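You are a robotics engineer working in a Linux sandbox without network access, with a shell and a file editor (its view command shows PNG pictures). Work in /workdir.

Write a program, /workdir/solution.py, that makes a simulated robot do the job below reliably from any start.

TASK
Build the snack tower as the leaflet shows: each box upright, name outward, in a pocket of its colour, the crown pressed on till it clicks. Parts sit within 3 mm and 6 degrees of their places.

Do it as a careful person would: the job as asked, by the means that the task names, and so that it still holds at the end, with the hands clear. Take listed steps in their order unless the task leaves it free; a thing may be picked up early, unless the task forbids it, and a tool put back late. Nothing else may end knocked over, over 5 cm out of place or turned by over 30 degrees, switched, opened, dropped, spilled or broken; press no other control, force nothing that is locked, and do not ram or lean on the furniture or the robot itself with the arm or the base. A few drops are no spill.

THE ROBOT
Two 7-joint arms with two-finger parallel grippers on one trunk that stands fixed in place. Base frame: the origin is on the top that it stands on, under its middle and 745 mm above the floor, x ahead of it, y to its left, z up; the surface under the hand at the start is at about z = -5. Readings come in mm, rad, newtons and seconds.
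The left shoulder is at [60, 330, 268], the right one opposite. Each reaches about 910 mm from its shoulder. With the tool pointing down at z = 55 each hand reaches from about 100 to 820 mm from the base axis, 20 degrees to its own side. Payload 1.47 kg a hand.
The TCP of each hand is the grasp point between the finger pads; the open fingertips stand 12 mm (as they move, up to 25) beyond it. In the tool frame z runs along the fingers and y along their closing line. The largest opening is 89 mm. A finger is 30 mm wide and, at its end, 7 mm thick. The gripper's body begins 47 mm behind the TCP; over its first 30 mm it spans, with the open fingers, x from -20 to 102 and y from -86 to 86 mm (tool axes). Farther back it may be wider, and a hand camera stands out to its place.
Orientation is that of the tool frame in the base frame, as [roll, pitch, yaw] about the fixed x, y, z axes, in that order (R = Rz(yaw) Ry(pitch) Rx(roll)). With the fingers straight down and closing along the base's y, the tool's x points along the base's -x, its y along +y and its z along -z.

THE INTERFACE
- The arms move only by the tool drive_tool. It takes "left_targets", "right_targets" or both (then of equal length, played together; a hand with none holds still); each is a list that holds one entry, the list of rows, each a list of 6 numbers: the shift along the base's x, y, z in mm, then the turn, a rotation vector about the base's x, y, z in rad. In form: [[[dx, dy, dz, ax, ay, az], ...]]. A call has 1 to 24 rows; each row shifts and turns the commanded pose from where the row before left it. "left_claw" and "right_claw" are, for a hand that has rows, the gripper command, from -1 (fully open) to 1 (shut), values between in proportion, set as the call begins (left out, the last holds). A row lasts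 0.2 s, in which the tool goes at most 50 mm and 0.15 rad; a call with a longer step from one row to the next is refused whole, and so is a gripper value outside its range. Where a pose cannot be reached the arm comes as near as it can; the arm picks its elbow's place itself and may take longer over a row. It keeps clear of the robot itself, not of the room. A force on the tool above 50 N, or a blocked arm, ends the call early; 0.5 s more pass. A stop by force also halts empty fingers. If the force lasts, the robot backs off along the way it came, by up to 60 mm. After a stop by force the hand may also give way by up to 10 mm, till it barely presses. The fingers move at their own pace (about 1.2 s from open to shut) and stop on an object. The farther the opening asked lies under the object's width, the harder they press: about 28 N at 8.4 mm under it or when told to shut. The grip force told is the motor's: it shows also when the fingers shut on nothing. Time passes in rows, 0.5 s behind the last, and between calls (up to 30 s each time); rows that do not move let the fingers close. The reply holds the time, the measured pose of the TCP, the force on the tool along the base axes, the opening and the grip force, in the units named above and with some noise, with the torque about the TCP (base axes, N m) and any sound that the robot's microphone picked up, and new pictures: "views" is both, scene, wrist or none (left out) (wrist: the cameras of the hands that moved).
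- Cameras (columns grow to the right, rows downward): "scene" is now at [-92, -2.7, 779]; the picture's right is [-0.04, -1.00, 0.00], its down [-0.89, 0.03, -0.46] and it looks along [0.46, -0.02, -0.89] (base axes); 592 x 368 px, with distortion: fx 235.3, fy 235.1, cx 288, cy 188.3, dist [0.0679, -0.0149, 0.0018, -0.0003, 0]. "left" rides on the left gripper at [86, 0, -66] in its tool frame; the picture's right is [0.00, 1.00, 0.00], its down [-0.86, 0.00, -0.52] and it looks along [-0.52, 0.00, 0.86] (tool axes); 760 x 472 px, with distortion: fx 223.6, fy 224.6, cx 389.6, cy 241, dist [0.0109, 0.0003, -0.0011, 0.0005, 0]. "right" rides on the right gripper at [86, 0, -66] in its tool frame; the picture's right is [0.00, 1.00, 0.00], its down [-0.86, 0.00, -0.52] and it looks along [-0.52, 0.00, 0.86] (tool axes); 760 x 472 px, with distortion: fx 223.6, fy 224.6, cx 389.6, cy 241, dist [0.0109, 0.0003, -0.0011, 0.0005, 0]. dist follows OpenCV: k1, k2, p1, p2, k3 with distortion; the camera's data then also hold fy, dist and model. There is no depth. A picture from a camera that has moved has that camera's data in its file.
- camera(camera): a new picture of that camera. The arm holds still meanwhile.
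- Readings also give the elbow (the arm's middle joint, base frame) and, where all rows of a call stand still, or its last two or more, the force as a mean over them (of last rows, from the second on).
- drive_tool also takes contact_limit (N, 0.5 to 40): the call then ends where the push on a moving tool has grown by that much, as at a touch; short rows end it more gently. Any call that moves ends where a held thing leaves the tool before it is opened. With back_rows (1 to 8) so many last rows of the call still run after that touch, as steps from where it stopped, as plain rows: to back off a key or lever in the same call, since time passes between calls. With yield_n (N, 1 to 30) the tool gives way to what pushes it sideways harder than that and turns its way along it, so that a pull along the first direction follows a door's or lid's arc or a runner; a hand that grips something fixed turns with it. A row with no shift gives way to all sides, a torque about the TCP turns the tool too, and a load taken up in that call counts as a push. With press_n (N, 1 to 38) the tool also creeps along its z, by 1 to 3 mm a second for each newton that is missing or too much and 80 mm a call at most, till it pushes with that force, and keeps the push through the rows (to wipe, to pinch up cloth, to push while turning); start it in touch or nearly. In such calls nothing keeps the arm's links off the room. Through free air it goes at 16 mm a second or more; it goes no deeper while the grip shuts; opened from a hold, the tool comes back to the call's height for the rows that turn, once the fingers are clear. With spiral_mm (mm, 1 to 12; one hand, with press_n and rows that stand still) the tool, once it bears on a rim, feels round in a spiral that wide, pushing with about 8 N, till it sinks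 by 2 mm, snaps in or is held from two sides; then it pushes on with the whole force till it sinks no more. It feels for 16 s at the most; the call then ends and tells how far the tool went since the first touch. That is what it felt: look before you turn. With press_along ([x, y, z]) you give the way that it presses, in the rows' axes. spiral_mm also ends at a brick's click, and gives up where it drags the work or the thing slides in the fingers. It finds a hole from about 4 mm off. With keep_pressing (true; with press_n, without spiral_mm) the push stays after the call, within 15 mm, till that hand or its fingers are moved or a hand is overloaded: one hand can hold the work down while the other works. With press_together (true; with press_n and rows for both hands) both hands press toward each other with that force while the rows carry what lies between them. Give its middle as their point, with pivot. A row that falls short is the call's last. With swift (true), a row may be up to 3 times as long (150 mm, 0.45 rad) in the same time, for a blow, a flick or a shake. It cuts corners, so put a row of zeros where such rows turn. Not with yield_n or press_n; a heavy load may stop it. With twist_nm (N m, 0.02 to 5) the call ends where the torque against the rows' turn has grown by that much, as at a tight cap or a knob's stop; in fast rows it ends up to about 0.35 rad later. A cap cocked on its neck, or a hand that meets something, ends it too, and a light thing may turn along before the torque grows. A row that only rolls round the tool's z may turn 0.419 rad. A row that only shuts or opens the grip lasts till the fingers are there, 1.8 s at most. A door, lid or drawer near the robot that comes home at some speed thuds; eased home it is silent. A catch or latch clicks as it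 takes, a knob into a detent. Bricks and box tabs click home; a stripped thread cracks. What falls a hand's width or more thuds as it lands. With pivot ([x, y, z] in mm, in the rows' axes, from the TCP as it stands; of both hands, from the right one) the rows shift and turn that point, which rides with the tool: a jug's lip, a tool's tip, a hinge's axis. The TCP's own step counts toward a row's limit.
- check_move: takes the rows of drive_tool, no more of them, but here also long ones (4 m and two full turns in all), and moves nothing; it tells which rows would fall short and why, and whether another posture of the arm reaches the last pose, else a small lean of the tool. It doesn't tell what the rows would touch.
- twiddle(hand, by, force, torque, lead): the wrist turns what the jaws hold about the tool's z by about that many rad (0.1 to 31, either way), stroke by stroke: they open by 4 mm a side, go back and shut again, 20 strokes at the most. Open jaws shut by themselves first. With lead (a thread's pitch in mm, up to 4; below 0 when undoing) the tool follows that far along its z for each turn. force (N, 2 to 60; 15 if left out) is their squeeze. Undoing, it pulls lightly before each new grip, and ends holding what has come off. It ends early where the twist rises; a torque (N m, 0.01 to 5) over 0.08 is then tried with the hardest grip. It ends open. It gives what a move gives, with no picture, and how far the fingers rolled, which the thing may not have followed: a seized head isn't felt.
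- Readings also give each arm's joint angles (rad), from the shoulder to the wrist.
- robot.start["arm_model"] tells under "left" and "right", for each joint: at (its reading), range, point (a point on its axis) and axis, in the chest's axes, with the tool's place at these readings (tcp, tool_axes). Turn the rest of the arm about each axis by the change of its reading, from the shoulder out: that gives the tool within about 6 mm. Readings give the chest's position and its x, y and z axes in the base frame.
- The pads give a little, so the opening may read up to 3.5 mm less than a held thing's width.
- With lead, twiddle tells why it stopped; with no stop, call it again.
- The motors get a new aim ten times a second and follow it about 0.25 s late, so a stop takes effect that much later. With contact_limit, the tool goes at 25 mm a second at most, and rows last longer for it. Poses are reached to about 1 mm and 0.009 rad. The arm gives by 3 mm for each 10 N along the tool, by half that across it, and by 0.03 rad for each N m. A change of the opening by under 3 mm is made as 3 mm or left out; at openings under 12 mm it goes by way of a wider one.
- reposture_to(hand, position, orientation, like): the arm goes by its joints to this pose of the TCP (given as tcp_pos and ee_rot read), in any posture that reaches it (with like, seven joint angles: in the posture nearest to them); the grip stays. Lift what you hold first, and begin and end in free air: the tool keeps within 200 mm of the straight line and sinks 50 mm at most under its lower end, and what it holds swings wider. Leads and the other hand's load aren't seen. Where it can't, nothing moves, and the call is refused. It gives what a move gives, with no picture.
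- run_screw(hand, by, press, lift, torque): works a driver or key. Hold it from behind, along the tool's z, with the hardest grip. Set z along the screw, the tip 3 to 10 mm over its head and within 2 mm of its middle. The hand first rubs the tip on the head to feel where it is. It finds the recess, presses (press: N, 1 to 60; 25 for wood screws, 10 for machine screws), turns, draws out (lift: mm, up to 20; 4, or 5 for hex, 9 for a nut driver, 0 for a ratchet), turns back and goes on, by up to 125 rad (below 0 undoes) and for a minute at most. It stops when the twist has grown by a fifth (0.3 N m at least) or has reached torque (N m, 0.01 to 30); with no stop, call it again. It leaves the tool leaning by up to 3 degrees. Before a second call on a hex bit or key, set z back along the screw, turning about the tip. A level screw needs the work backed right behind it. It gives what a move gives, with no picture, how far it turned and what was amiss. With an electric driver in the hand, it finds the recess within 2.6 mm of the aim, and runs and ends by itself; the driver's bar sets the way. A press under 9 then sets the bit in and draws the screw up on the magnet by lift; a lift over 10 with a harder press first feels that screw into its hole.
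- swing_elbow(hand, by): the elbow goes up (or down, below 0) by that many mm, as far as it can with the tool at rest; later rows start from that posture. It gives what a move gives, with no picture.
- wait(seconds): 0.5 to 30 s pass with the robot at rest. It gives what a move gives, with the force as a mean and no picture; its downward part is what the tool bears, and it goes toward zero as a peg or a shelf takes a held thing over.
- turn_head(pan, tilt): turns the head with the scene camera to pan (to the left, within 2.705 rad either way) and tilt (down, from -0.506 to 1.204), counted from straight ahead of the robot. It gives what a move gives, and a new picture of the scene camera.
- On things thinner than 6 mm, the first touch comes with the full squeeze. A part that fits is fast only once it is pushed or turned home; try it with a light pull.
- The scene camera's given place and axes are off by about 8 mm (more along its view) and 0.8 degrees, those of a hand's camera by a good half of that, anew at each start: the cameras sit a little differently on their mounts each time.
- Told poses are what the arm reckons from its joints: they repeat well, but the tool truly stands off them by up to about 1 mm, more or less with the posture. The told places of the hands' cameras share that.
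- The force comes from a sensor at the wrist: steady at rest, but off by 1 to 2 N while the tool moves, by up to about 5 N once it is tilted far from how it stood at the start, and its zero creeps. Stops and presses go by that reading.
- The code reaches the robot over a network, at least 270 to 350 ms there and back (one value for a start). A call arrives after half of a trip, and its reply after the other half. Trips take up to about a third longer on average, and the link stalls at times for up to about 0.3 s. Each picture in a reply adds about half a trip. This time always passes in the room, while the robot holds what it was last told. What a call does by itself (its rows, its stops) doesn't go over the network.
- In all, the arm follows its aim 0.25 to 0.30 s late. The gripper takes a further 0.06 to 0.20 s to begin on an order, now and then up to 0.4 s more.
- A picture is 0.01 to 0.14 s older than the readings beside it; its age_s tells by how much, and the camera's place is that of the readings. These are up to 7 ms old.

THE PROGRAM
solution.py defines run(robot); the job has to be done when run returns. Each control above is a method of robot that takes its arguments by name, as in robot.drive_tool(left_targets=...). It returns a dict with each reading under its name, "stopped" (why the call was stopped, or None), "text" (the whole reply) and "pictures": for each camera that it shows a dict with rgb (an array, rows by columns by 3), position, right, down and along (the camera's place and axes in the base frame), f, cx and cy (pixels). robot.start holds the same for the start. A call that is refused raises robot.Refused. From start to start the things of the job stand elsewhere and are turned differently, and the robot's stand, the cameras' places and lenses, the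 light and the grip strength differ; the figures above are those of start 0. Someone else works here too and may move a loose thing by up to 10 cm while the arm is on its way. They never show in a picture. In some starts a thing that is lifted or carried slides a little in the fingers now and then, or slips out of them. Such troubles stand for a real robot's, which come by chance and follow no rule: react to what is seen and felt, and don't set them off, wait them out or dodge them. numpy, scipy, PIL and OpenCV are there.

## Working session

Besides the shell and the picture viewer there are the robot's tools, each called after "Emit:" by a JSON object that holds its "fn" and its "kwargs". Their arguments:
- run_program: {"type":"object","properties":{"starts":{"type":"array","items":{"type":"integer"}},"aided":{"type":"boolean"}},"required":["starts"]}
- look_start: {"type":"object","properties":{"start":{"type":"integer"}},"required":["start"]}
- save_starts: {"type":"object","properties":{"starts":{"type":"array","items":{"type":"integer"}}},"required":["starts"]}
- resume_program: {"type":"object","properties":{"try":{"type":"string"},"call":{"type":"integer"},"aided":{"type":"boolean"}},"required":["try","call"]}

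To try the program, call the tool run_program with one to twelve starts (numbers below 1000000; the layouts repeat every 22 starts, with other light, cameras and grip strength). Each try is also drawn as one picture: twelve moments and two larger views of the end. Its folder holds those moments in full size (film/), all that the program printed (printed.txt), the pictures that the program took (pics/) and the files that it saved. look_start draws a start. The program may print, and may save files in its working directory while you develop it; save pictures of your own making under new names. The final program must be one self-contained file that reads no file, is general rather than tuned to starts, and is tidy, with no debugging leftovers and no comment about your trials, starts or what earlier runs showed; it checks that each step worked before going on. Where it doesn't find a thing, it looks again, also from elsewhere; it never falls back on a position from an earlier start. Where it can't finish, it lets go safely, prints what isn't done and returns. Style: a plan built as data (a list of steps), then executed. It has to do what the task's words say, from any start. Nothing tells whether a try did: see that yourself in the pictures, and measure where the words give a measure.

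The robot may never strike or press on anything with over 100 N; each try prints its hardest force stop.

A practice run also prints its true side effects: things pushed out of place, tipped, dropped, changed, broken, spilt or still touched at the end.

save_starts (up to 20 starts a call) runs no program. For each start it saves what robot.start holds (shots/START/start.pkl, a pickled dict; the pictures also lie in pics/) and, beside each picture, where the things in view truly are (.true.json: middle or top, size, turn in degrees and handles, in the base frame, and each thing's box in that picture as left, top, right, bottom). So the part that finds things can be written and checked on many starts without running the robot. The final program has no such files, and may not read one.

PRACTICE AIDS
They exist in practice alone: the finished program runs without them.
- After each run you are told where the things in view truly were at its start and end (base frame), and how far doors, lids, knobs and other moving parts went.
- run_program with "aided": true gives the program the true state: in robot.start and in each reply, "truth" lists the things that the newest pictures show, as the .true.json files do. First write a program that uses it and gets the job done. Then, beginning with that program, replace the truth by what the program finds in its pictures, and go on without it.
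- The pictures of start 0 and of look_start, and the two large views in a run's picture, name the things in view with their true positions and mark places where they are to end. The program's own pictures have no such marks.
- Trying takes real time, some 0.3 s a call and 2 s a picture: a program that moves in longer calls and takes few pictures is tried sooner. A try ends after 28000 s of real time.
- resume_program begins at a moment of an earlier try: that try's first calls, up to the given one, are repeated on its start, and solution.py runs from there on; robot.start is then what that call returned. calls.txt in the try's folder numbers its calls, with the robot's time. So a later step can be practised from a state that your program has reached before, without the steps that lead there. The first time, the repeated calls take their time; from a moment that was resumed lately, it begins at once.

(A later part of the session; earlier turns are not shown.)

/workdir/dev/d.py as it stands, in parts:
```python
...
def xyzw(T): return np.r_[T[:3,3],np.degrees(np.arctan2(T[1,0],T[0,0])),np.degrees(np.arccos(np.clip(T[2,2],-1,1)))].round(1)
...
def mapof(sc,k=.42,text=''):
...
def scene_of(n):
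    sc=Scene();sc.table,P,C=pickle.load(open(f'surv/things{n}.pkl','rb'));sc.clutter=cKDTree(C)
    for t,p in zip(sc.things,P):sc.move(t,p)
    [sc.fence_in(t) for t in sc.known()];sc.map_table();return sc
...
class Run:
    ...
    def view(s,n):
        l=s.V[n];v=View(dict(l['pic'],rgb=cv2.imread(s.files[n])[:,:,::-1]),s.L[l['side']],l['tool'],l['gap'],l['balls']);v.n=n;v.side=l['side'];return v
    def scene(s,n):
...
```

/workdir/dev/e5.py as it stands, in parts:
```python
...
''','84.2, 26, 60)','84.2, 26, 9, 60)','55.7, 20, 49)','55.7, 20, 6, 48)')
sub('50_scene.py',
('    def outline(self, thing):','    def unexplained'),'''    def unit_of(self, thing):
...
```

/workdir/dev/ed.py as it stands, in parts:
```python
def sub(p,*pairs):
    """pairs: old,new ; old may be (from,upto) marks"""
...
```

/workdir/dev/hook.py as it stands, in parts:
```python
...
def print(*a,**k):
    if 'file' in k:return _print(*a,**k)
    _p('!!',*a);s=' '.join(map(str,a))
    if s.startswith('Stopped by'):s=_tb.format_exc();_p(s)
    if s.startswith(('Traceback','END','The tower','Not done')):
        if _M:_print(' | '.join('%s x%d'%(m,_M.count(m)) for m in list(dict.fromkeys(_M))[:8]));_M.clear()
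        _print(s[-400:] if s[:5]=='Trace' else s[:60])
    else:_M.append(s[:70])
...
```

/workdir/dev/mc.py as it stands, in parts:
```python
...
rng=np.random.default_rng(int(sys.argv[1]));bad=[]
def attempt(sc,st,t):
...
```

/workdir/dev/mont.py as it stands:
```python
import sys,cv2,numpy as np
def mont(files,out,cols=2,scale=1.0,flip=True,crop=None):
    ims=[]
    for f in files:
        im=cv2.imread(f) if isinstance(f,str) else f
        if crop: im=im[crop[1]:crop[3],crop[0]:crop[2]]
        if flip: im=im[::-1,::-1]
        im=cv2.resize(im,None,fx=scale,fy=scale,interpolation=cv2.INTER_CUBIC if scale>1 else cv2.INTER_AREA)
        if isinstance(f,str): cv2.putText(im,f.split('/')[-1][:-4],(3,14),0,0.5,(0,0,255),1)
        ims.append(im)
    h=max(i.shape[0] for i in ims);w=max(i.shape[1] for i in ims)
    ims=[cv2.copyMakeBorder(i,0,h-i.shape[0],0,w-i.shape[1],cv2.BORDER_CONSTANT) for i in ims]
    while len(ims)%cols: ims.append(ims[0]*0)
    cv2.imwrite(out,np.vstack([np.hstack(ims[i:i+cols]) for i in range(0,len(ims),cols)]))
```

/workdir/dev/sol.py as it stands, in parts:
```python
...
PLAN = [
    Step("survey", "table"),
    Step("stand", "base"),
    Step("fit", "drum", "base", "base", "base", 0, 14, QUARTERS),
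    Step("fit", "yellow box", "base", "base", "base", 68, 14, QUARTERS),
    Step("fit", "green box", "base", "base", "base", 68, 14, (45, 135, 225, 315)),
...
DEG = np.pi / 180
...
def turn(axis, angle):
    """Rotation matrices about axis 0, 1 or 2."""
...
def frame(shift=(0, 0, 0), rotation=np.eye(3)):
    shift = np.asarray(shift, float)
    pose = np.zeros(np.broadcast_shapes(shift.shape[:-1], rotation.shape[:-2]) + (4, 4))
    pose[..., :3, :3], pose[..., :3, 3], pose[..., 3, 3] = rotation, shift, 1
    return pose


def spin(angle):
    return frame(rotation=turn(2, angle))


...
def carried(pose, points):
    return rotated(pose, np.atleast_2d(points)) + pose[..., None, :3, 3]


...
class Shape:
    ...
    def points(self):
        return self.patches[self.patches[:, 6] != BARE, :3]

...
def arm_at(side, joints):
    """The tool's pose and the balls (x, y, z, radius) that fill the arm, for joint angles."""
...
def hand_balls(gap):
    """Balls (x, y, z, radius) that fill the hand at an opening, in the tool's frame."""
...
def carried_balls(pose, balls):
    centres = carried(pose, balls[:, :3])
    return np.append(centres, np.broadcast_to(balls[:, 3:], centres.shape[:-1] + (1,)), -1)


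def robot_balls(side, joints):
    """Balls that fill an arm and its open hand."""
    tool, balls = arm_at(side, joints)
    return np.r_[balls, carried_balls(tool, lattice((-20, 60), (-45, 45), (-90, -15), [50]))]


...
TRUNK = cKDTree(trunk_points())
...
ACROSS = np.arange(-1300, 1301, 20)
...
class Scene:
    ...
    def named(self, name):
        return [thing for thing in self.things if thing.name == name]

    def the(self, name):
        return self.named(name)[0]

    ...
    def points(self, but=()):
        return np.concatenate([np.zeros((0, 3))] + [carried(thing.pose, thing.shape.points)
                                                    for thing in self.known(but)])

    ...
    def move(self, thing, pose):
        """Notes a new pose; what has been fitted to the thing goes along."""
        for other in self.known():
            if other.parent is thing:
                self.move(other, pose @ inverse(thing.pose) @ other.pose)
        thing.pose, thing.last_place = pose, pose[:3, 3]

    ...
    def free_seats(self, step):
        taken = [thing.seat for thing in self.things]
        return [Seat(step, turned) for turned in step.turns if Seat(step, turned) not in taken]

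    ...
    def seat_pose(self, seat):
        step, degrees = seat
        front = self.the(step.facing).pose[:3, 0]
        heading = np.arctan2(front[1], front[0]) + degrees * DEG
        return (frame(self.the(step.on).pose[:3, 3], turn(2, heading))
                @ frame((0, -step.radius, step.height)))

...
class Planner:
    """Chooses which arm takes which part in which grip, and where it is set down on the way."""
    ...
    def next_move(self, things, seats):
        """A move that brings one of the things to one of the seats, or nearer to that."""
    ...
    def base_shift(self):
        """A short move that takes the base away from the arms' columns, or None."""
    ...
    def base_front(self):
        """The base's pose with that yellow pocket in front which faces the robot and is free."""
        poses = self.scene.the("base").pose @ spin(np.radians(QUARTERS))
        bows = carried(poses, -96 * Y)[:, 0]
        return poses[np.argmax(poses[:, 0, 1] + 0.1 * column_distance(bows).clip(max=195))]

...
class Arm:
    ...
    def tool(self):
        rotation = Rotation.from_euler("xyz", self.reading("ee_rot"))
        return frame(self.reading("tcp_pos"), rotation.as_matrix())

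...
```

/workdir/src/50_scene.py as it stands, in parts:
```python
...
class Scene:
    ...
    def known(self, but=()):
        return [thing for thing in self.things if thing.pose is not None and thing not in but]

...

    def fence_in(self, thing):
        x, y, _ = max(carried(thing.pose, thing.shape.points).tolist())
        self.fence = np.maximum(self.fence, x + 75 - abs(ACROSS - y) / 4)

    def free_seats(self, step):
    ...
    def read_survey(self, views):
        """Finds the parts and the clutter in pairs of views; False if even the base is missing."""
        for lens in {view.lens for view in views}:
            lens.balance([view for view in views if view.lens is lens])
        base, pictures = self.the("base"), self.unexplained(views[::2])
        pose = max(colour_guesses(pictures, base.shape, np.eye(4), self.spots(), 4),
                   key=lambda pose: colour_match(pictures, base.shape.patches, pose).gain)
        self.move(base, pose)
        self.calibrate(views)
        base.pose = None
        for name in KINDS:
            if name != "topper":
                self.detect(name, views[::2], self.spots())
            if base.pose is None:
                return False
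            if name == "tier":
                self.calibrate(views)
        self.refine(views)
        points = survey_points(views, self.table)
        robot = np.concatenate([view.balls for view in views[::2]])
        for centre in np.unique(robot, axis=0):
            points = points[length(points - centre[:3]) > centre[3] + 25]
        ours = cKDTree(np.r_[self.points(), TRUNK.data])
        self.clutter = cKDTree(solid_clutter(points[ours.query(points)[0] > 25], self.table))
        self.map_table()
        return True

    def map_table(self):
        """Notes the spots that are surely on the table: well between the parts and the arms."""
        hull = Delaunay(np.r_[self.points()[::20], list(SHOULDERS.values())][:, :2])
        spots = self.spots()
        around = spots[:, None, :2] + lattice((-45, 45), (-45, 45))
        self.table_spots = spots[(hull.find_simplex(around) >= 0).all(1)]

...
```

```bash
cd /workdir && cat src/60_planner.py src/48_stereo.py
```

```text
# ---------------------------------------------------------------- choosing grips and ways

HOVER = 115
ELBOW_ROOM = 125
PARKED = np.array([-2.4, 0.3, 1.6, 1.1, 0, 2.1, 0])
IDLE_BALLS = {side: robot_balls(other, PARKED) for side, other in zip(SIDES, SIDES[::-1])}
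Station = namedtuple("Station", "cost tool way opening joints")
Move = namedtuple("Move", "cost side grip source pick goal place")


class Space:
    """What a hand has to keep off: table, parts, clutter, trunk and what lies beyond the fence."""

    def __init__(self, scene, but=()):
        self.table, self.fence = scene.table, scene.fence
        parts = cKDTree(np.vstack([scene.points(but), *scene.doubtful_points()]))
        self.trees = [parts, TRUNK, scene.clutter]

    @cached_property
    def canopy(self):
        """Points high over the clutter, where thin things may stand unseen."""
        return cKDTree(gridded(self.trees[2].data * (1, 1, 0), 20) + 250 * Z)

    def headroom(self, balls):
        balls = balls.reshape(-1, 4)
        raised = np.maximum(balls[:, :3], (-np.inf, -np.inf, 250))
        return (self.canopy.query(raised)[0] - balls[:, 3]).min()

    def rooms(self, balls):
        """The least distance of the balls from each of these; the clutter is known only roughly."""
        centres, radii = balls[..., :3].reshape(-1, 3), balls[..., 3].ravel()
        parts, trunk, clutter = ((tree.query(centres, distance_upper_bound=radii.max() + 40)[0]
                                  - radii).min() for tree in self.trees)
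        table = (centres[:, 2] - radii - self.table).min()
        fence = (np.interp(centres[:, 1], ACROSS, self.fence) - centres[:, 0] - radii).min()
        return parts, trunk, max(clutter - 8, 0.4 * clutter), 3 * table + 3, fence

    def room(self, balls):
        return min(*self.rooms(balls), 30)


def self_room(side, postures, hand, other_arm):
    """How near an arm, with these balls on its tool, comes to its own shoulder or the other arm."""
    tools, arm = arm_at(side, postures)
    hand = carried_balls(tools, hand)
    own = min(gap_between(np.r_[tip, links[-2:]], links[:3]) for tip, links in zip(hand, arm))
    return min(own, gap_between(np.concatenate([hand, arm[:, 2:]], 1), other_arm) - 10)


def column_distance(points):
    return np.min([length((points - shoulder)[..., :2]) for shoulder in SHOULDERS.values()], 0)


def swept(balls, way):
    return balls + np.array([0, 7, 15, 25, 40, 60, 85, HOVER])[:, None, None] * np.r_[way, 0]


class Site:
    """A pose of a thing, and the stations from which a hand can take it or leave it there."""

    def __init__(self, planner, space, thing, pose, seat, grips):
        self.planner, self.space, self.thing, self.pose = planner, space, thing, pose
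        self.seat, self.grips, self.is_proven = seat, grips, len(grips) == 1
        self.tools = pose @ np.array([grip.tool for grip in self.grips])
        leans = np.arccos(-self.tools[:, 2, 2].clip(-1, 1)) / DEG
        free = np.hypot(column_distance(self.tools[:, :3, 3]), self.tools[:, 2, 3] - 78) - 101
        self.least_costs = np.where((leans < 80) & (free > 0),
                                    (leans / 22) ** 2 + (15 - free).clip(0), np.inf)
        self.entry, self.station = lru_cache(None)(self.entry), lru_cache(None)(self.station)

    def moved(self, pose, seat=None):
        return Site(self.planner, self.space, self.thing, pose, seat, self.grips)

    @property
    def rests(self):
        """The ways in which to set the thing down: one that stands is not laid flat."""
        if self.pose[2, 2] > 0.7:
            return self.thing.kind.rests[:1]
        return [*self.thing.kind.rests[:3], self.thing.shape.resting(self.pose[:3, :3])]

    def least_opening(self, index):
        return self.grips[index].width + self.grips[index].slack + 6

    def entry(self, index):
        """The room that the hand has in a grip, and the best way out for it."""
        tool, shape = self.tools[index], self.thing.shape
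        hand = carried_balls(tool, hand_balls(round(self.least_opening(index))))
        load = carried_balls(self.pose, shape.beads)
        best, most = (0, Z), self.space.room(hand)
        ways = [Z, -tool[:3, 2]]
        if self.seat and self.grips[index].dip:
            load[:, 2] += self.thing.kind.sinks + 6
        elif self.seat or self.thing.name == "topper" or tool[2, 2] < -0.99:
            ways = [Z]
        for way in ways:
            if most > best[0] + 1.5:
                path = swept(hand, way)
                room = self.space.room(path)
                if room > best[0] + 1.5 and self.clears_thing(path) and self.comes_free(load, way):
                    best = room, way
        return best

    def comes_free(self, load, way):
        return self.space.room(swept(load, way)) > min(self.space.room(load), 4) - 1.5

    def clears_thing(self, balls):
        if self.is_proven:
            return True
        own = carried_balls(inverse(self.pose), balls.reshape(-1, 4))
        return (self.thing.shape.tree.query(own[:, :3])[0] - own[:, 3]).min() > 1

    def station(self, side, index):
        """How the arm of one side comes to a grip, or None."""
        tool = self.tools[index]
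        low = None if self.planner.has_failed(side, tool) else joints_for(side, tool)
        if low is None or not self.entry(index)[0]:
            return None
        room, way = self.entry(index)
        high = joints_for(side, frame(HOVER * way) @ tool, low)
        if high is None or abs(high - low).max() > 1.2:
            return None
        postures = np.array([low, high])
        arm_room = min(self.space.room(arm_at(side, postures)[1][:, 3:]),
                       self_room(side, postures, hand_balls(60), IDLE_BALLS[side]))
        if arm_room < 5:
            return None
        cost = (self.least_costs[index] + max(40 / room - 2, 0) + 30 / arm_room - 1
                + 0.7 * strain(postures).max())
        return Station(cost, tool, way, min(self.least_opening(index) + min(room, 16), 88), high)


class Planner:
    """Chooses which arm takes which part in which grip, and where it is set down on the way."""

    def __init__(self, scene):
        self.scene, self.failures = scene, []

    def has_failed(self, side, tool):
        return any(side == failed and is_near(tool, pose, 8, 8) for failed, pose in self.failures)

    def sites(self, thing, seats=(), grips=None):
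        """The site where the thing is, and one for each of the seats."""
        pose = frame(self.scene.depth_in_table(thing, thing.pose) * Z) @ thing.pose
        space = Space(self.scene, [thing])
        source = Site(self, space, thing, pose, None, grips or thing.kind.grips)
        raised = frame(thing.kind.slides * Z)
        goals = [source.moved(raised @ self.scene.seat_pose(seat), seat) for seat in seats]
        for goal in goals:
            goal.least_costs[[grip.is_rough for grip in goal.grips]] = np.inf
        return source, goals

    @staticmethod
    def best_move(pairs, limit=np.inf, sides=SIDES):
        """The cheapest move under a limit between any pair of sites, or None."""
        options = [(bound, n, index) for n, (source, goal) in enumerate(pairs)
                   for index, bound in enumerate(source.least_costs + goal.least_costs
                                                 + [grip.cost for grip in source.grips])]
        best = None
        for bound, n, index in sorted(options):
            if bound >= limit:
                break
            source, goal = pairs[n]
            for side in sides:
                pick = source.station(side, index)
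                place = pick and goal.station(side, index)
                cost = pick.cost + place.cost + source.grips[index].cost if place else np.inf
                if cost < limit:
                    best = Move(cost, side, source.grips[index], source, pick, goal, place)
                    limit = cost - 0.5
        return best

    def free_sites(self, source, sides, near, rests, shunned=()):
        """Sites on free parts of the table that the arms of these sides reach, near a point."""
        scene, thing = self.scene, source.thing
        spots = scene.table_spots
        for side in sides:
            spots = spots[abs(length((spots - SHOULDERS[side])[:, :2]) - 420) < 220]
        size = max(length(carried(rest, thing.shape.points)[:, :2]).max() for rest in rests)
        for point in shunned:
            spots = spots[length((spots - point)[:, :2]) > ELBOW_ROOM + size + 5]
        rooms = scene.floor_plan([thing]).query(spots[:, :2])[0] - size
        order = np.argsort(0.06 * length(spots - near) - rooms.clip(max=60))
        spots = spots[order[rooms[order] > 8]]
        for _ in range(5):
            if len(spots):
                yield [source.moved(frame(spots[0], turn(2, k * np.pi / 4)) @ rest)
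                       for rest in rests for k in range(8)]
                spots = spots[length(spots - spots[0]) > 80]

    def sides_for(self, sites):
        return [side for side in SIDES if self.best_move(list(zip(sites, sites)), sides=[side])]

    def relay(self, source, goals, limit):
        """The first of two moves that bring a thing to one of the goals by way of the table."""
        takers, givers = self.sides_for([source]), self.sides_for(goals)
        if not takers or not givers:
            return None
        needed = {sides[0] for sides in (takers, givers) if len(sides) == 1}
        best = None
        for sites in self.free_sites(source, needed, goals[0].pose[:3, 3], source.rests):
            for site in sites:
                first = self.best_move([(source, site)], limit)
                onward = [(site, goal) for goal in goals]
                second = first and self.best_move(onward, limit - first.cost)
                if second:
                    best, limit = first, first.cost + second.cost - 1
        return best

    def next_move(self, things, seats):
        """A move that brings one of the things to one of the seats, or nearer to that."""
        sites = [self.sites(thing, seats) for thing in things]
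        move = self.best_move([(source, goal) for source, goals in sites for goal in goals])
        if move and move.cost < 30:
            return move
        for source, goals in sites:
            relay = self.relay(source, goals, move.cost - 8 if move else np.inf)
            if relay:
                return relay
        for source, goals in sites:
            if not move and self.sides_for(goals):
                point, givers = source.pose[:3, 3], self.sides_for(goals)
                stands = next(self.free_sites(source, givers, point, source.rests[:1]), [])
                move = self.relay(source, stands, np.inf) or self.removal(source, point)
        return move or self.clearing(things[0].pose[:3, 3], things) or self.shove(things[0])

    def base_shift(self):
        """A short move that takes the base away from the arms' columns, or None."""
        base = self.scene.the("base")
        spots = base.pose[:3, 3] + lattice(np.arange(-45, 46, 3), np.arange(-45, 46, 3), [0])
        shifts = length(spots - base.pose[:3, 3])
        others, distance = self.scene.floor_plan([base]), column_distance(base.pose[:3, 3])
        gains = column_distance(spots).clip(max=222) - distance - 0.3 * shifts
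        gains[(shifts > 45) | (others.query(spots[:, :2])[0] < 103)] = 0
        if gains.max() < 6:
            return None
        source, _ = self.sites(base)
        goal = source.moved(frame(spots[gains.argmax()], base.pose[:3, :3]))
        return self.best_move([(source, goal)])

    def base_front(self):
        """The base's pose with that yellow pocket in front which faces the robot and is free."""
        poses = self.scene.the("base").pose @ spin(np.radians(QUARTERS))
        bows = carried(poses, -96 * Y)[:, 0]
        return poses[np.argmax(poses[:, 0, 1] + 0.1 * column_distance(bows).clip(max=195))]

    def lookouts(self, point, heading, sides):
        """Arms and postures from which a camera looks down on a point, from about a heading."""
        space = Space(self.scene)
        sides = sorted(sides, key=lambda side: length(SHOULDERS[side] - point))
        for side, distance, aside in product(sides, (250, 320, 400), (0, 50, -50, 95, -95)):
            eye = point + distance * turn(2, heading) @ turn(1, 32 * DEG) @ Z
            tool = frame(eye, turn(2, heading + np.pi + aside * DEG) @ DOWN) @ frame((-86, 0, 66))
            joints = joints_for(side, tool)
            if (joints is not None and space.room(robot_balls(side, joints)[3:]) > 10
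                    and self_room(side, joints[None], hand_balls(89), IDLE_BALLS[side]) > 25):
                yield side, joints

    def removal(self, source, point):
        """A move that lays a thing down on a free spot away from a point, or None."""
        for side in self.sides_for([source]):
            for sites in self.free_sites(source, [side], point, source.rests, [point]):
                move = self.best_move([(source, site) for site in sites])
                if move:
                    return move
        return None

    def clearing(self, point, spared):
        """A move that takes the nearest loose part away from a point, or None."""
        distances = {thing: length(carried(thing.pose, thing.shape.points) - point).min()
                     for thing in self.scene.known(spared)
                     if thing.parent is None and thing.name not in ("base", "holder", "topper")}
        moves = (self.removal(self.sites(thing)[0], point)
                 for thing in sorted(distances, key=distances.get) if distances[thing] < ELBOW_ROOM)
        return next(filter(None, moves), None)

    def shove(self, thing):
        """A move that pushes a thing out of a tight spot with shut fingers, or None."""
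        points, pairs = carried(thing.pose, thing.shape.points), []
        others = self.scene.floor_plan([thing])
        rooms, middle = others.query(points[:, :2])[0], points.mean(0)
        for heading in () if self.scene.is_on_tower(thing) else range(0, 360, 20):
            way, aside, _ = turn(2, heading * DEG).T
            new_rooms = others.query((points + 55 * way)[:, :2])[0]
            if new_rooms.min() > 5 and new_rooms.mean() > rooms.mean() + 8:
                rear = middle + (((points - middle) @ way).min() - 12) * way
                grips = [grip._replace(tool=inverse(thing.pose) @ grip.tool)
                         for shift in (0, -18, 18) for skew in (0, 45, 90, 135)
                         for grip in grips_at(rear + shift * aside - 6 * (skew != 90) * way,
                                              [heading + skew], 0, abs(shift) / 4, 0, 45)]
                source, _ = self.sites(thing, grips=grips)
                pairs.append((source, source.moved(frame(60 * way) @ source.pose)))
        return self.best_move(pairs)


def find_route(space, side, start, goal, hand, obstacles, margin=20):
    """Postures that lead from start to goal, by straight joint moves, clear of everything.

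    hand: the balls that ride on the tool.  obstacles: the balls of the other arm.
    """
    def rooms(postures):
        tools, arm = arm_at(side, postures)
        tips = carried_balls(tools, hand)
        return np.r_[space.rooms(tips), space.headroom(tips[:, ::3]), space.rooms(arm[:, 3:]),
                     self_room(side, postures, hand, obstacles)]

    def shifted(posture, rise, pull):
        tool = arm_at(side, posture)[0]
        inward = unit((SHOULDERS[side] - tool[:3, 3]) * (1, 1, 0))
        return joints_for(side, frame(rise * Z + pull * inward) @ tool, posture)

    @lru_cache(None)
    def is_clear(first, second):
        ends = np.array([stops[first], stops[second]])
        count = int(abs(ends[1] - ends[0]).max() / 0.05) + 2
        return all(rooms(np.linspace(*ends, count)) >= np.minimum(margin, rooms(ends) - 3))

    stops = [start, goal]
    if is_clear(0, 1):
        return [goal]
    vias = [shifted(*choice) for choice
            in product(np.linspace(start, goal, 5), (50, 120, 210), (-80, 0, 110, 220))]
    vias += list((start + CHANCE.uniform(size=(60, 7)) * (goal - start)
                  + CHANCE.normal(0, 0.3, (60, 7))).clip(*JOINT_RANGE))
    stops += [via for via in vias if via is not None and rooms(via[None]).min() > margin]
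    lengths = length(np.array(stops)[:, None] - stops) + 0.4
    for _ in range(500):
        towards_goal, route = dijkstra(lengths, indices=1, return_predecessors=True)[1], [0]
        while towards_goal[route[-1]] >= 0:
            route.append(towards_goal[route[-1]])
        blocked = next((leg for leg in zip(route, route[1:]) if not is_clear(*leg)), None)
        if len(route) == 1:
            break
        if blocked is None:
            return [stops[index] for index in route[1:]]
        lengths[blocked] = lengths[blocked[::-1]] = np.inf
    return find_route(space, side, start, goal, hand, obstacles, margin / 2) if margin > 5 else None


# ---------------------------------------------------------------- mapping what else stands about

def stereo_points(first, second):
    """Points on the well textured surfaces that two views side by side both show."""
    way = second.eye[:3, 3] - first.eye[:3, 3]
    if length(way) < 20:
        return np.zeros((0, 3))
    down = unit(np.cross(first.eye[:3, 2], way))
    axes = np.array([unit(way), down, np.cross(unit(way), down)])
    (width, height), focal, margin = first.size, first.focal[0], 96
    pixels = lattice(np.arange(height), np.arange(-margin, width))[:, ::-1] - first.centre
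    rays = (np.c_[pixels / focal, np.ones(len(pixels))] @ axes).reshape(height, -1, 3)
    images, seen = [], []
    for view in (first, second):
        source = view.project(view.eye[:3, 3] + rays)[0].astype(np.float32)
        smooth = cv2.GaussianBlur(view.rgb, (0, 0), 0.7)
        images.append(cv2.remap(smooth, source, None, cv2.INTER_LINEAR))
        seen.append(cv2.remap(view.labels, source, None, cv2.INTER_NEAREST) != UNSEEN)
    matcher = cv2.StereoSGBM_create(0, margin, 5, P1=400, P2=1600, disp12MaxDiff=1,
                                    uniquenessRatio=20, speckleWindowSize=40, speckleRange=1)
    disparity = matcher.compute(*images) / 16
    texture = abs(cv2.Sobel(images[0], cv2.CV_32F, 1, 0)).max(2)
    good = (disparity > 9) & seen[0] & (texture > 60)
    return first.eye[:3, 3] + rays[good] * (focal * length(way) / disparity[good])[:, None]


def survey_points(views, table):
    """Points on all that stands about: raised ones that two pairs of views agree on, and
    flat ones where the table is covered by something coloured."""
    clouds = [stereo_points(*pair) for pair in zip(views[::2], views[1::2])]
    clouds = [gridded(cloud[cloud[:, 2] > table + 35], 4) for cloud in clouds]
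    raised = np.concatenate(clouds)
    raised = raised[sum(cKDTree(cloud).query(raised)[0] < 10 for cloud in clouds) >= 2]
    flat = lattice(np.arange(-100, 800, 8), np.arange(-800, 800, 8), [table + 10])
    labels = np.array([view.read(view.labels, flat) for view in views])
    coloured = (~np.isin(labels, (UNSEEN, PALE, GLARE))).sum(0)
    return np.r_[raised, flat[coloured > 0.7 * (labels != UNSEEN).sum(0) + 0.5]]


def solid_clutter(points, table):
    """The points that lie in large patches, drawn out into posts somewhat taller than they."""
    points = points[cKDTree(points).query(points, [6])[0][:, 0] < 14]
    cells = tuple((points[:, :2] / 14 + 100).astype(int).clip(0, 199).T)
    covered = np.zeros((200, 200), np.uint8)
    covered[cells] = 1
    _, patches, sizes, _ = cv2.connectedComponentsWithStats(covered)
    points = points[sizes[patches[cells], cv2.CC_STAT_AREA] > 22]
    posts = [np.c_[points[:, :2], table + share * (points[:, 2] - table)]
             for share in np.linspace(0.05, 1.25, 25)]
    return gridded(np.concatenate(posts), 10)
```

View /workdir/runs/037_start116/film.png

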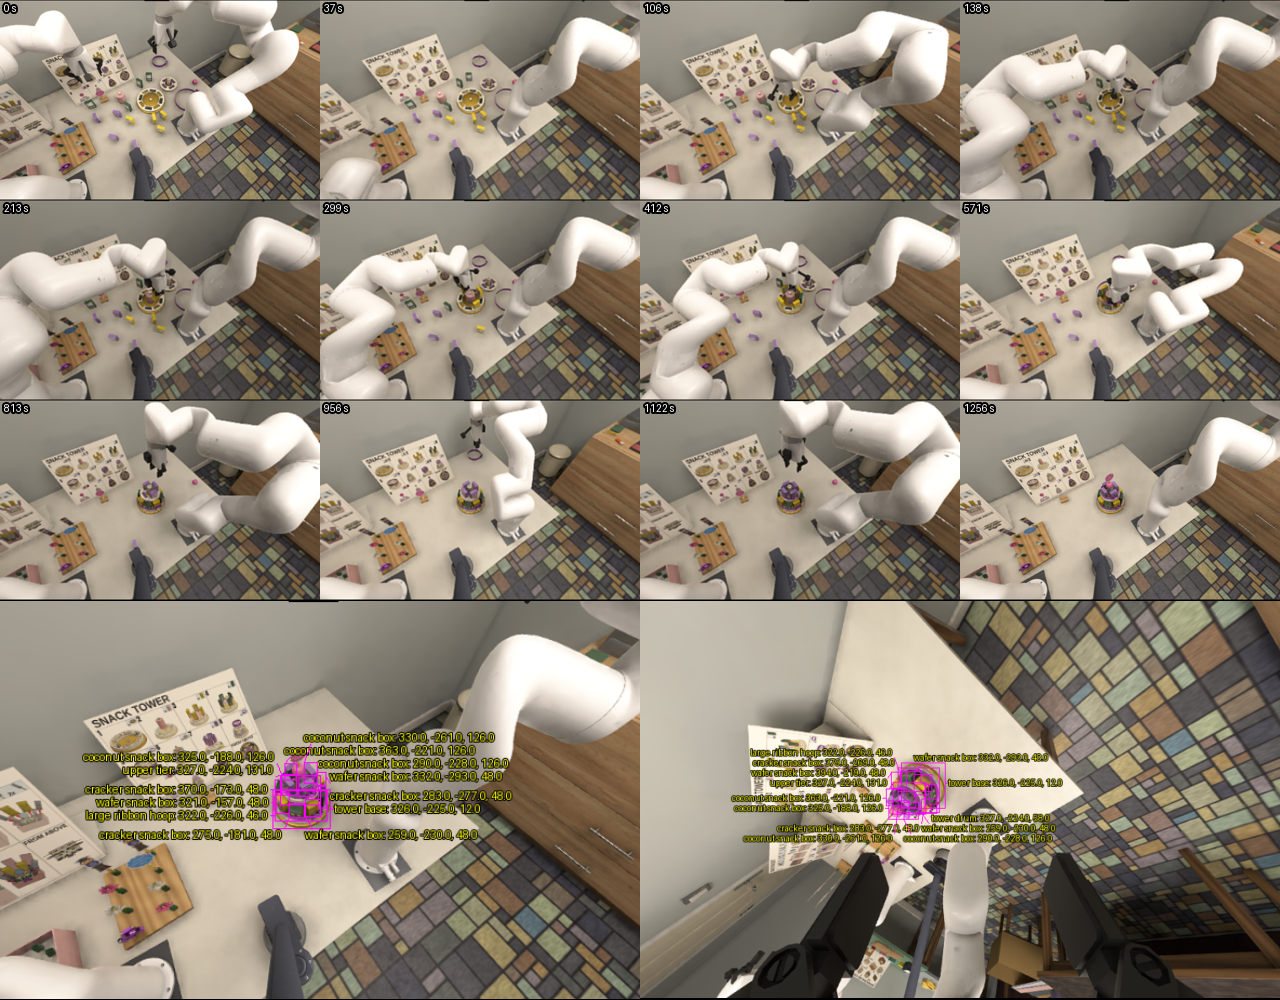

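```bash
cd /workdir/dev && export OMP_NUM_THREADS=1 && sed -n '60,200p' d.py; cat > t83.py <<'E'
from d import *
R=Run('037_start116')
for n in (116,117,120,121):
    v=R.view(n);sc=R.scene(n);t=sc.the('small hoop');l=R.V[n]
    b=carried_balls(v.tool,hand_balls(round(v.gap)));k=(b[:,0]+b[:,3]).argmax()
    print(n,xyzw(v.tool),'hand far',(b[k,:3]+[b[k,3],0,0]).round(),'hoop far',np.round(max(carried(t.pose,t.shape.points).tolist())),'fence',np.interp(b[k,1],ACROSS,sc.fence).round(),np.interp(b[k,1],ACROSS,R.scene(30).fence).round())
for q in ([-0.19, 0.97, 0.0, 0.82, -0.0, 1.36, -1.69],[-0.23, 0.81, 0.04, 1.08, -0.02, 1.15, -1.7]):
    b=robot_balls('right',np.array(q));k=(b[:,0]+b[:,3]).argmax();print(xyzw(arm_at('right',np.array(q))[0]),(b[k,:3]+[b[k,3],0,0]).round())
ims=[R.view(n).rgb[::-1,::-1,::-1] for n in (118,120)]
m=mapof(R.scene(120))
cv2.imwrite('/tmp/a.png',np.vstack([np.hstack(ims),np.pad(m,((0,0),(0,1520-m.shape[1]),(0,0)))]))
E
python3 t83.py
```

```text
def scene_of(n):
    sc=Scene();sc.table,P,C=pickle.load(open(f'surv/things{n}.pkl','rb'));sc.clutter=cKDTree(C)
    for t,p in zip(sc.things,P):sc.move(t,p)
    [sc.fence_in(t) for t in sc.known()];sc.map_table();return sc
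import glob
class Run:
    def __init__(s,name):
        s.dir=glob.glob(f'/workdir/runs/{name}')[0];s.log=pickle.load(open(s.dir+'/log.pkl','rb'));s.V=s.log['views']
        s.files=sorted([f for f in glob.glob(s.dir+'/pics/*.png') if not f.split('/')[-1].startswith('000')],key=lambda f:int(f.split('/')[-1].split('_')[0]))
        s.L={a:Lens() for a in SIDES}
        for a in SIDES:e=s.log['end']['arms'][a];s.L[a].shift(e['error']);s.L[a].white=e['white']
    def view(s,n):
        l=s.V[n];v=View(dict(l['pic'],rgb=cv2.imread(s.files[n])[:,:,::-1]),s.L[l['side']],l['tool'],l['gap'],l['balls']);v.n=n;v.side=l['side'];return v
    def scene(s,n):
        st=s.log['end'] if n is None else s.V[n]['state'];sc=Scene();sc.table=st['table'];sc.clutter=cKDTree(s.log['clutter']);sc.table_spots=s.log['spots']
        for t,d in zip(sc.things,st['things']):
            for k,x in d.items():
                if k=='parent':t.parent=None if x is None else sc.things[x]
                elif k=='seat':t.seat=x and Seat(PLAN[x[0]],x[1])
                elif k not in('kind','shape'):setattr(t,k,x)
        for t,d in zip(sc.things,s.log['states'][sorted(s.log['states'])[1]]['things']):
            if d['pose'] is not None:u=copy(t);u.pose=d['pose'];sc.fence_in(u)
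        return sc
    def show(s,n,k=0,S=380,**kw):
        sc=s.scene(n);i,a,b=s.V[n]['tracked'][k];t=sc.things[i]
        return overlay(s.view(n),t.shape,b,sc.bodies([t]),S,text=f'{n} {t.name}',**kw)
def scene_at(R,call):
    R.V.append(dict(state=R.log['states'][call]));sc=R.scene(len(R.V)-1);R.V.pop();return sc
116 [ 643.  -450.7  148.4   80.4  179.9] hand far [ 708. -460.  196.] hoop far [ 753. -460.   12.] fence 743.0 743.0
117 [ 642.9 -451.2   67.4   81.4  179.9] hand far [ 708. -460.  115.] hoop far [ 753. -459.   12.] fence 743.0 743.0
120 [ 743.7 -466.1  147.1  -94.9  177.4] hand far [ 803. -470.  196.] hoop far [ 748. -458.   12.] fence 741.0 741.0
121 [ 688.  -512.   147.3  176.3  179.7] hand far [ 748. -515.  237.] hoop far [ 747. -457.   11.] fence 730.0 730.0
[ 743.9 -461.5  144.1   85.9  179.5] [ 844. -405.  234.]
[ 744.2 -471.2  160.5   86.1  174.1] [ 841. -414.  180.]
```

View /tmp/a.png

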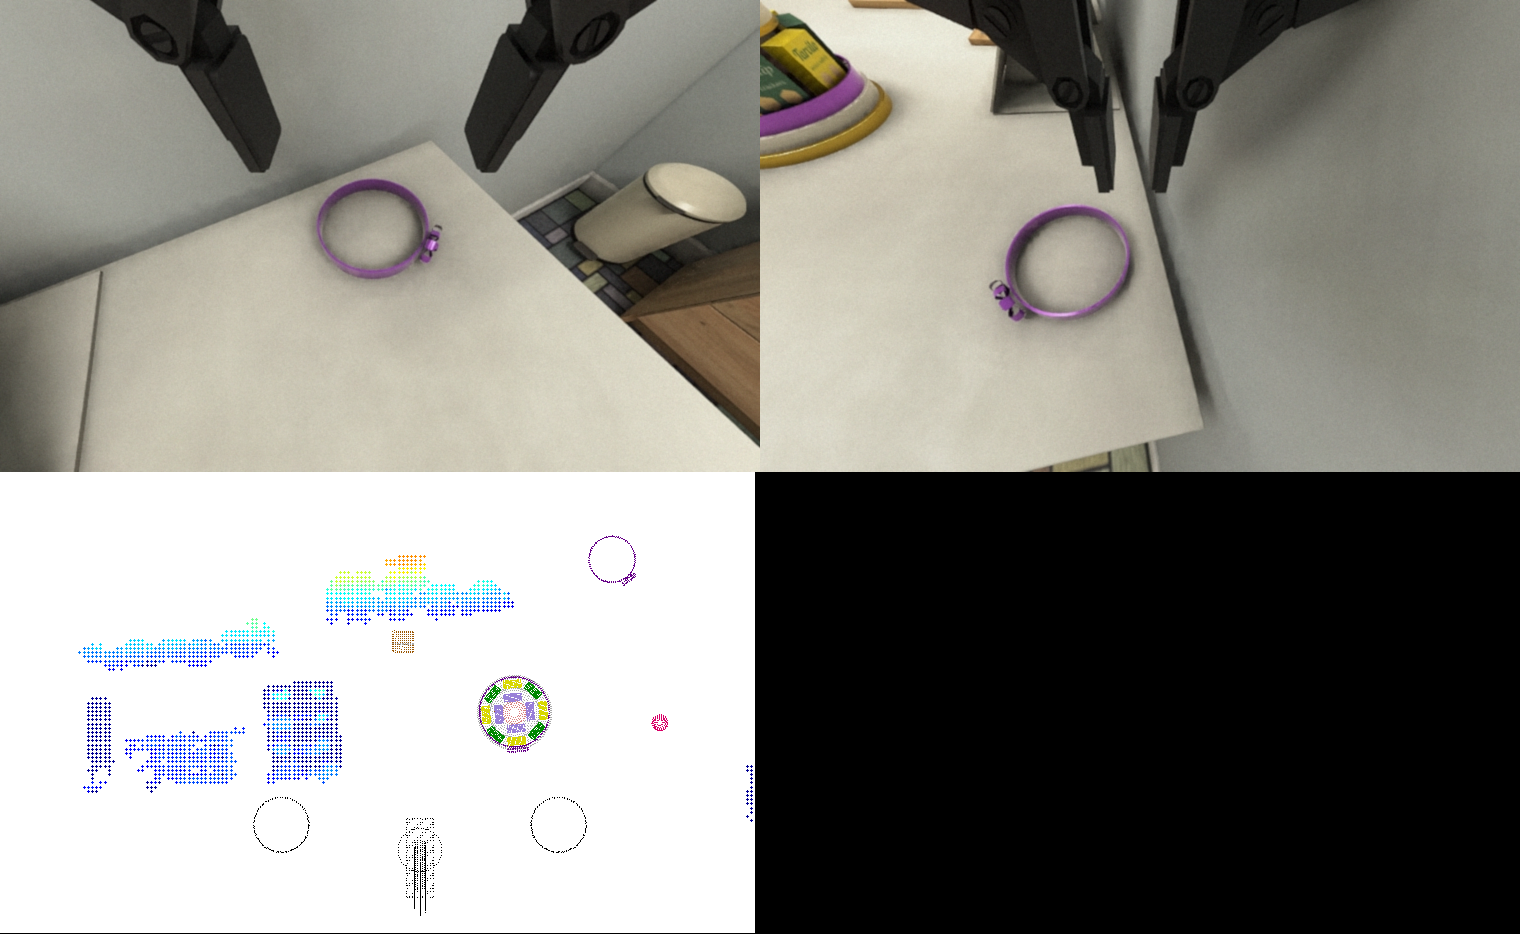

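```bash
cd /workdir/dev && export OMP_NUM_THREADS=1 && python3 - <<'E'
from ed import sub
sub('50_scene.py','''    def fence_in(self, thing):
        x, y, _ = max(carried(thing.pose, thing.shape.points).tolist())
        self.fence = np.maximum(self.fence, x + 75 - abs(ACROSS - y) / 4)
''','''    def fence_in(self, thing, allowance=25):
        """Lets the arms go so far past a part; one that has been moved may lie close to a wall."""
        x, y, _ = max(carried(thing.pose, thing.shape.points).tolist())
        self.fence = np.maximum(self.fence, x + allowance - abs(ACROSS - y) / 4)
''','''        self.map_table()
        return True
''','''        self.map_table()
        for thing in self.known():
            self.fence_in(thing, 75)
        return True
''')
E
sed -i 's/sc.fence_in(t) for/sc.fence_in(t,75) for/; s/sc.fence_in(u)/sc.fence_in(u,75)/' d.py; grep -n fence hook.py p1.py mc.py; cd ..; ./build.sh; cat dev/mc.py
```

```text
hook.py:75:            [sc.fence_in(t) for t in sc.known()]
# Monte Carlo of dropped parts: is there a way to the seat?
from d import *
rng=np.random.default_rng(int(sys.argv[1]));bad=[]
def attempt(sc,st,t):
    pl=Planner(sc);o='';keep=[(x,x.pose) for x in sc.things]
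    for k in range(5):
        m=pl.next_move([t],sc.free_seats(st))
        if m is None:o+='X';break
        o+='S' if m.goal.seat else 'p' if m.grip.width==0 else 'r' if m.source.thing is t else 'c'
        if m.goal.seat:break
        sc.move(m.source.thing,m.goal.pose)
    for x,p in keep:x.pose=p
    return o
if __name__=='__main__':
 for n in map(int,sys.argv[2:]):
    sc=scene_of(n);pl=Planner(sc);b=sc.the('base');m=pl.base_shift();o=[];t0=time.time()
    if m:sc.move(b,m.goal.pose)
    sc.move(b,pl.base_front())
    for si,st in enumerate(PLAN):
        if st.action!='fit':continue
        th=sc.named(st.part);rng.shuffle(th)
        for t in th:
            if t is th[-1] and 'hoop' not in t.name:
                src=t.pose[:3,3].copy();obs=cKDTree(np.r_[sc.points([t]),TRUNK.data[TRUNK.data[:,2]<60],sc.clutter.data][:,:2]);way=unit((b.pose[:3,3]-src)*(1,1,0))
                for k in range(300):
                    p=src+way*rng.uniform(30,200)+rng.normal(0,45,3);p[2]=sc.table
                    P=frame(p,turn(2,rng.uniform(0,7)))@t.kind.rests[rng.integers(1,min(3,len(t.kind.rests)))]
                    if t.name in('drum','crown','tier'):P=P@spin(rng.uniform(0,7))
                    if obs.query(carried(P,t.shape.points)[:,:2])[0].min()>3:break
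                t.pose=P;r=attempt(sc,st,t);o.append(t.name[:6]+':'+r)
                if r[-1]!='S':bad.append((n,si,sc.things.index(t),[x.pose for x in sc.things],[x.seat and (PLAN.index(x.seat.step),x.seat.turned) for x in sc.things]));o[-1]+='(col%d tow%d)'%(column_distance(p),length(p-b.pose[:3,3]))
            seat=sc.free_seats(st)[0];sc.move(t,sc.seat_pose(seat));t.parent=sc.the(st.on);t.seat=seat
    print(n,round(time.time()-t0),' '.join(o),flush=True);pickle.dump(bad,open(f'/tmp/bad{sys.argv[1]}.pkl','wb'))
```

```bash
cd /workdir/dev && export OMP_NUM_THREADS=1 && sed -i 's/sc.fence_in(t) for/sc.fence_in(t,75) for/' hook.py && cat > mc2.py <<'E'
# parts moved by up to 100 mm (any way, biased outward): is there a way to the seat?
from mc import *
for n in map(int,sys.argv[2:]):
    sc=scene_of(n);pl=Planner(sc);b=sc.the('base');m=pl.base_shift();o=[];t0=time.time();f0=sc.fence.copy()
    if m:sc.move(b,m.goal.pose)
    sc.move(b,pl.base_front())
    for si,st in enumerate(PLAN):
        if st.action!='fit':continue
        th=sorted(sc.named(st.part),key=lambda t:t.pose[0,3]-np.interp(t.pose[1,3],ACROSS,f0))
        for t in th:
            if t is th[-1]:
                grp=[t]+([sc.the('holder')] if t.name=='topper' else []);keep=[g.pose for g in grp]
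                obs=cKDTree(np.r_[sc.points(grp),TRUNK.data[TRUNK.data[:,2]<60],sc.clutter.data][:,:2]);pts=np.concatenate([carried(g.pose,g.shape.points) for g in grp])
                ds=[d for d in (rng.uniform(60,100)*turn(2,rng.uniform(-1,1))[:,0] for k in range(20)) if obs.query((pts+d)[:,:2])[0].min()>15]
                if ds:
                    over=lambda d:((pts+d)[:,0]-np.interp((pts+d)[:,1],ACROSS,f0)).max()
                    d=max(ds,key=over)
                    if over(d)>-70:
                        for g in grp:g.pose=frame(d)@g.pose;sc.fence_in(g)
                        m=pl.next_move([t],sc.free_seats(st));r=attempt(sc,st,t)
                        o.append(f'{t.name[:6]}({over(d):.0f}):{r}'+(f' c{m.cost:.0f} l{np.degrees(np.arccos(-m.pick.tool[2,2].clip(-1,1))):.0f}' if m else '')+';')
                        for g,p in zip(grp,keep):g.pose=p
                        sc.fence=f0
            seat=sc.free_seats(st)[0];sc.move(t,sc.seat_pose(seat));t.parent=sc.the(st.on);t.seat=seat
    print(n,round(time.time()-t0),' '.join(o),flush=True)
E
(python3 mc2.py 1 $(seq 0 10) > /tmp/m1.txt 2>&1 & python3 mc2.py 2 $(seq 11 21) > /tmp/m2.txt 2>&1; wait); cat /tmp/m1.txt /tmp/m2.txt
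```

```text
0 1 purple(-52):S c7 l15; small (27):S c8 l0;
1 4 drum(-40):S c1 l15; green (-56):S c1 l0; tier(8):S c0 l0; purple(-57):S c8 l0; small (15):S c8 l0; topper(-27):S c2 l15;
2 6 yellow(-19):S c6 l15; green (-68):S c13 l30; tier(-1):S c0 l0; purple(-32):S c15 l15; small (24):S c8 l0;
3 23 green (-38):rS c12 l15; tier(24):S c0 l0; small (-1):S c8 l0; topper(-66):S c0 l3;
4 7 drum(-64):S c2 l15; tier(25):S c1 l0; small (18):S c8 l0;
5 34 drum(-30):S c2 l15; yellow(-22):S c4 l15; green (-4):rS c14 l15; tier(21):S c0 l0; purple(-52):S c18 l15; small (17):S c8 l0; topper(-52):S c0 l2;
6 1 small (29):S c8 l0;
7 33 green (-35):rS c22 l30; tier(-44):S c1 l15; small (5):S c8 l0;
8 4 green (-40):S c15 l30; tier(15):S c1 l0; small (8):S c8 l0;
9 2 tier(24):S c1 l15; small (29):S c8 l0;
10 1 small (4):S c8 l0;
11 1 tier(-0):S c0 l0; small (22):S c8 l0;
12 3 yellow(-39):S c5 l15; green (-37):S c9 l15; tier(11):S c1 l0; small (26):S c8 l0;
13 10 purple(26):pX c15 l30; small (29):S c8 l0;
14 2 tier(12):S c1 l0; small (23):S c8 l0;
15 1 small (22):S c8 l0; topper(-54):S c1 l2;
16 30 purple(28):rS c5 l15; small (29):S c8 l0;
17 7 drum(-57):S c2 l15; green (-43):S c8 l15; tier(13):S c0 l0; small (27):S c8 l0;
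18 85 green (-44):rS c2 l15; tier(-12):S c1 l0; purple(-37):rS c7 l15; small (-21):S c8 l0;
19 1 small (26):S c8 l0;
20 1 small (23):S c8 l0;
21 2 tier(-3):S c0 l0; purple(-6):S c30 l30; small (23):S c8 l0;
```

```bash
cd /workdir/dev && export OMP_NUM_THREADS=1 && cat > t84.py <<'E'
# a lone box beyond the fence at all headings
from mc import *
n=int(sys.argv[2]);sc=scene_of(n);pl=Planner(sc);b=sc.the('base');f0=sc.fence.copy();sc.move(b,pl.base_front())
for st in PLAN:
    if st.action!='fit':continue
    th=sorted(sc.named(st.part),key=lambda t:t.pose[0,3]-np.interp(t.pose[1,3],ACROSS,f0))
    for t in th:
        if t is th[-1] and t.name=='purple box':
            P=t.pose;print(xyzw(P),xyzw(b.pose))
            for al in (25,40,75):
                o=[]
                for a in range(0,180,30):
                    t.pose=frame((95,0,0))@P@spin(a*DEG);sc.fence=f0;sc.fence_in(t,al)
                    m=pl.next_move([t],sc.free_seats(st));o.append((('S' if m.goal.seat else 'p' if m.grip.width==0 else 'r')+f'{m.cost:.0f}/{np.degrees(np.arccos(-m.pick.tool[2,2].clip(-1,1))):.0f}') if m else 'X')
                print(n,al,*o,flush=True)
            sys.exit()
        seat=sc.free_seats(st)[0];sc.move(t,sc.seat_pose(seat));t.parent=sc.the(st.on);t.seat=seat
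E
(python3 t84.py 1 13 > /tmp/m1.txt 2>&1 & python3 t84.py 2 16 > /tmp/m2.txt 2>&1; wait); cat /tmp/m1.txt /tmp/m2.txt
```

```text
[552.8 246.8  -0.3 114.    0. ] [343.4 -83.4  -0.3 -92.    0. ]
13 25 r10/15 r6/30 r8/15 r5/15 S13/30 S16/15
13 40 S14/15 r1/15 r8/15 r5/15 S7/15 S16/15
13 75 S6/0 S6/0 S5/0 S5/0 S5/0 S11/30
[607.  191.4  -3.8  -9.3   0. ] [ 297.7 -110.6   -3.8  -86.6    0. ]
16 25 r15/15 p11/45 r10/30 r18/15 r38/60 r7/30
16 40 r8/0 r13/0 S26/15 S21/15 r23/45 r5/15
16 75 S5/0 S10/15 S7/0 S10/0 r0/0 r2/0
```

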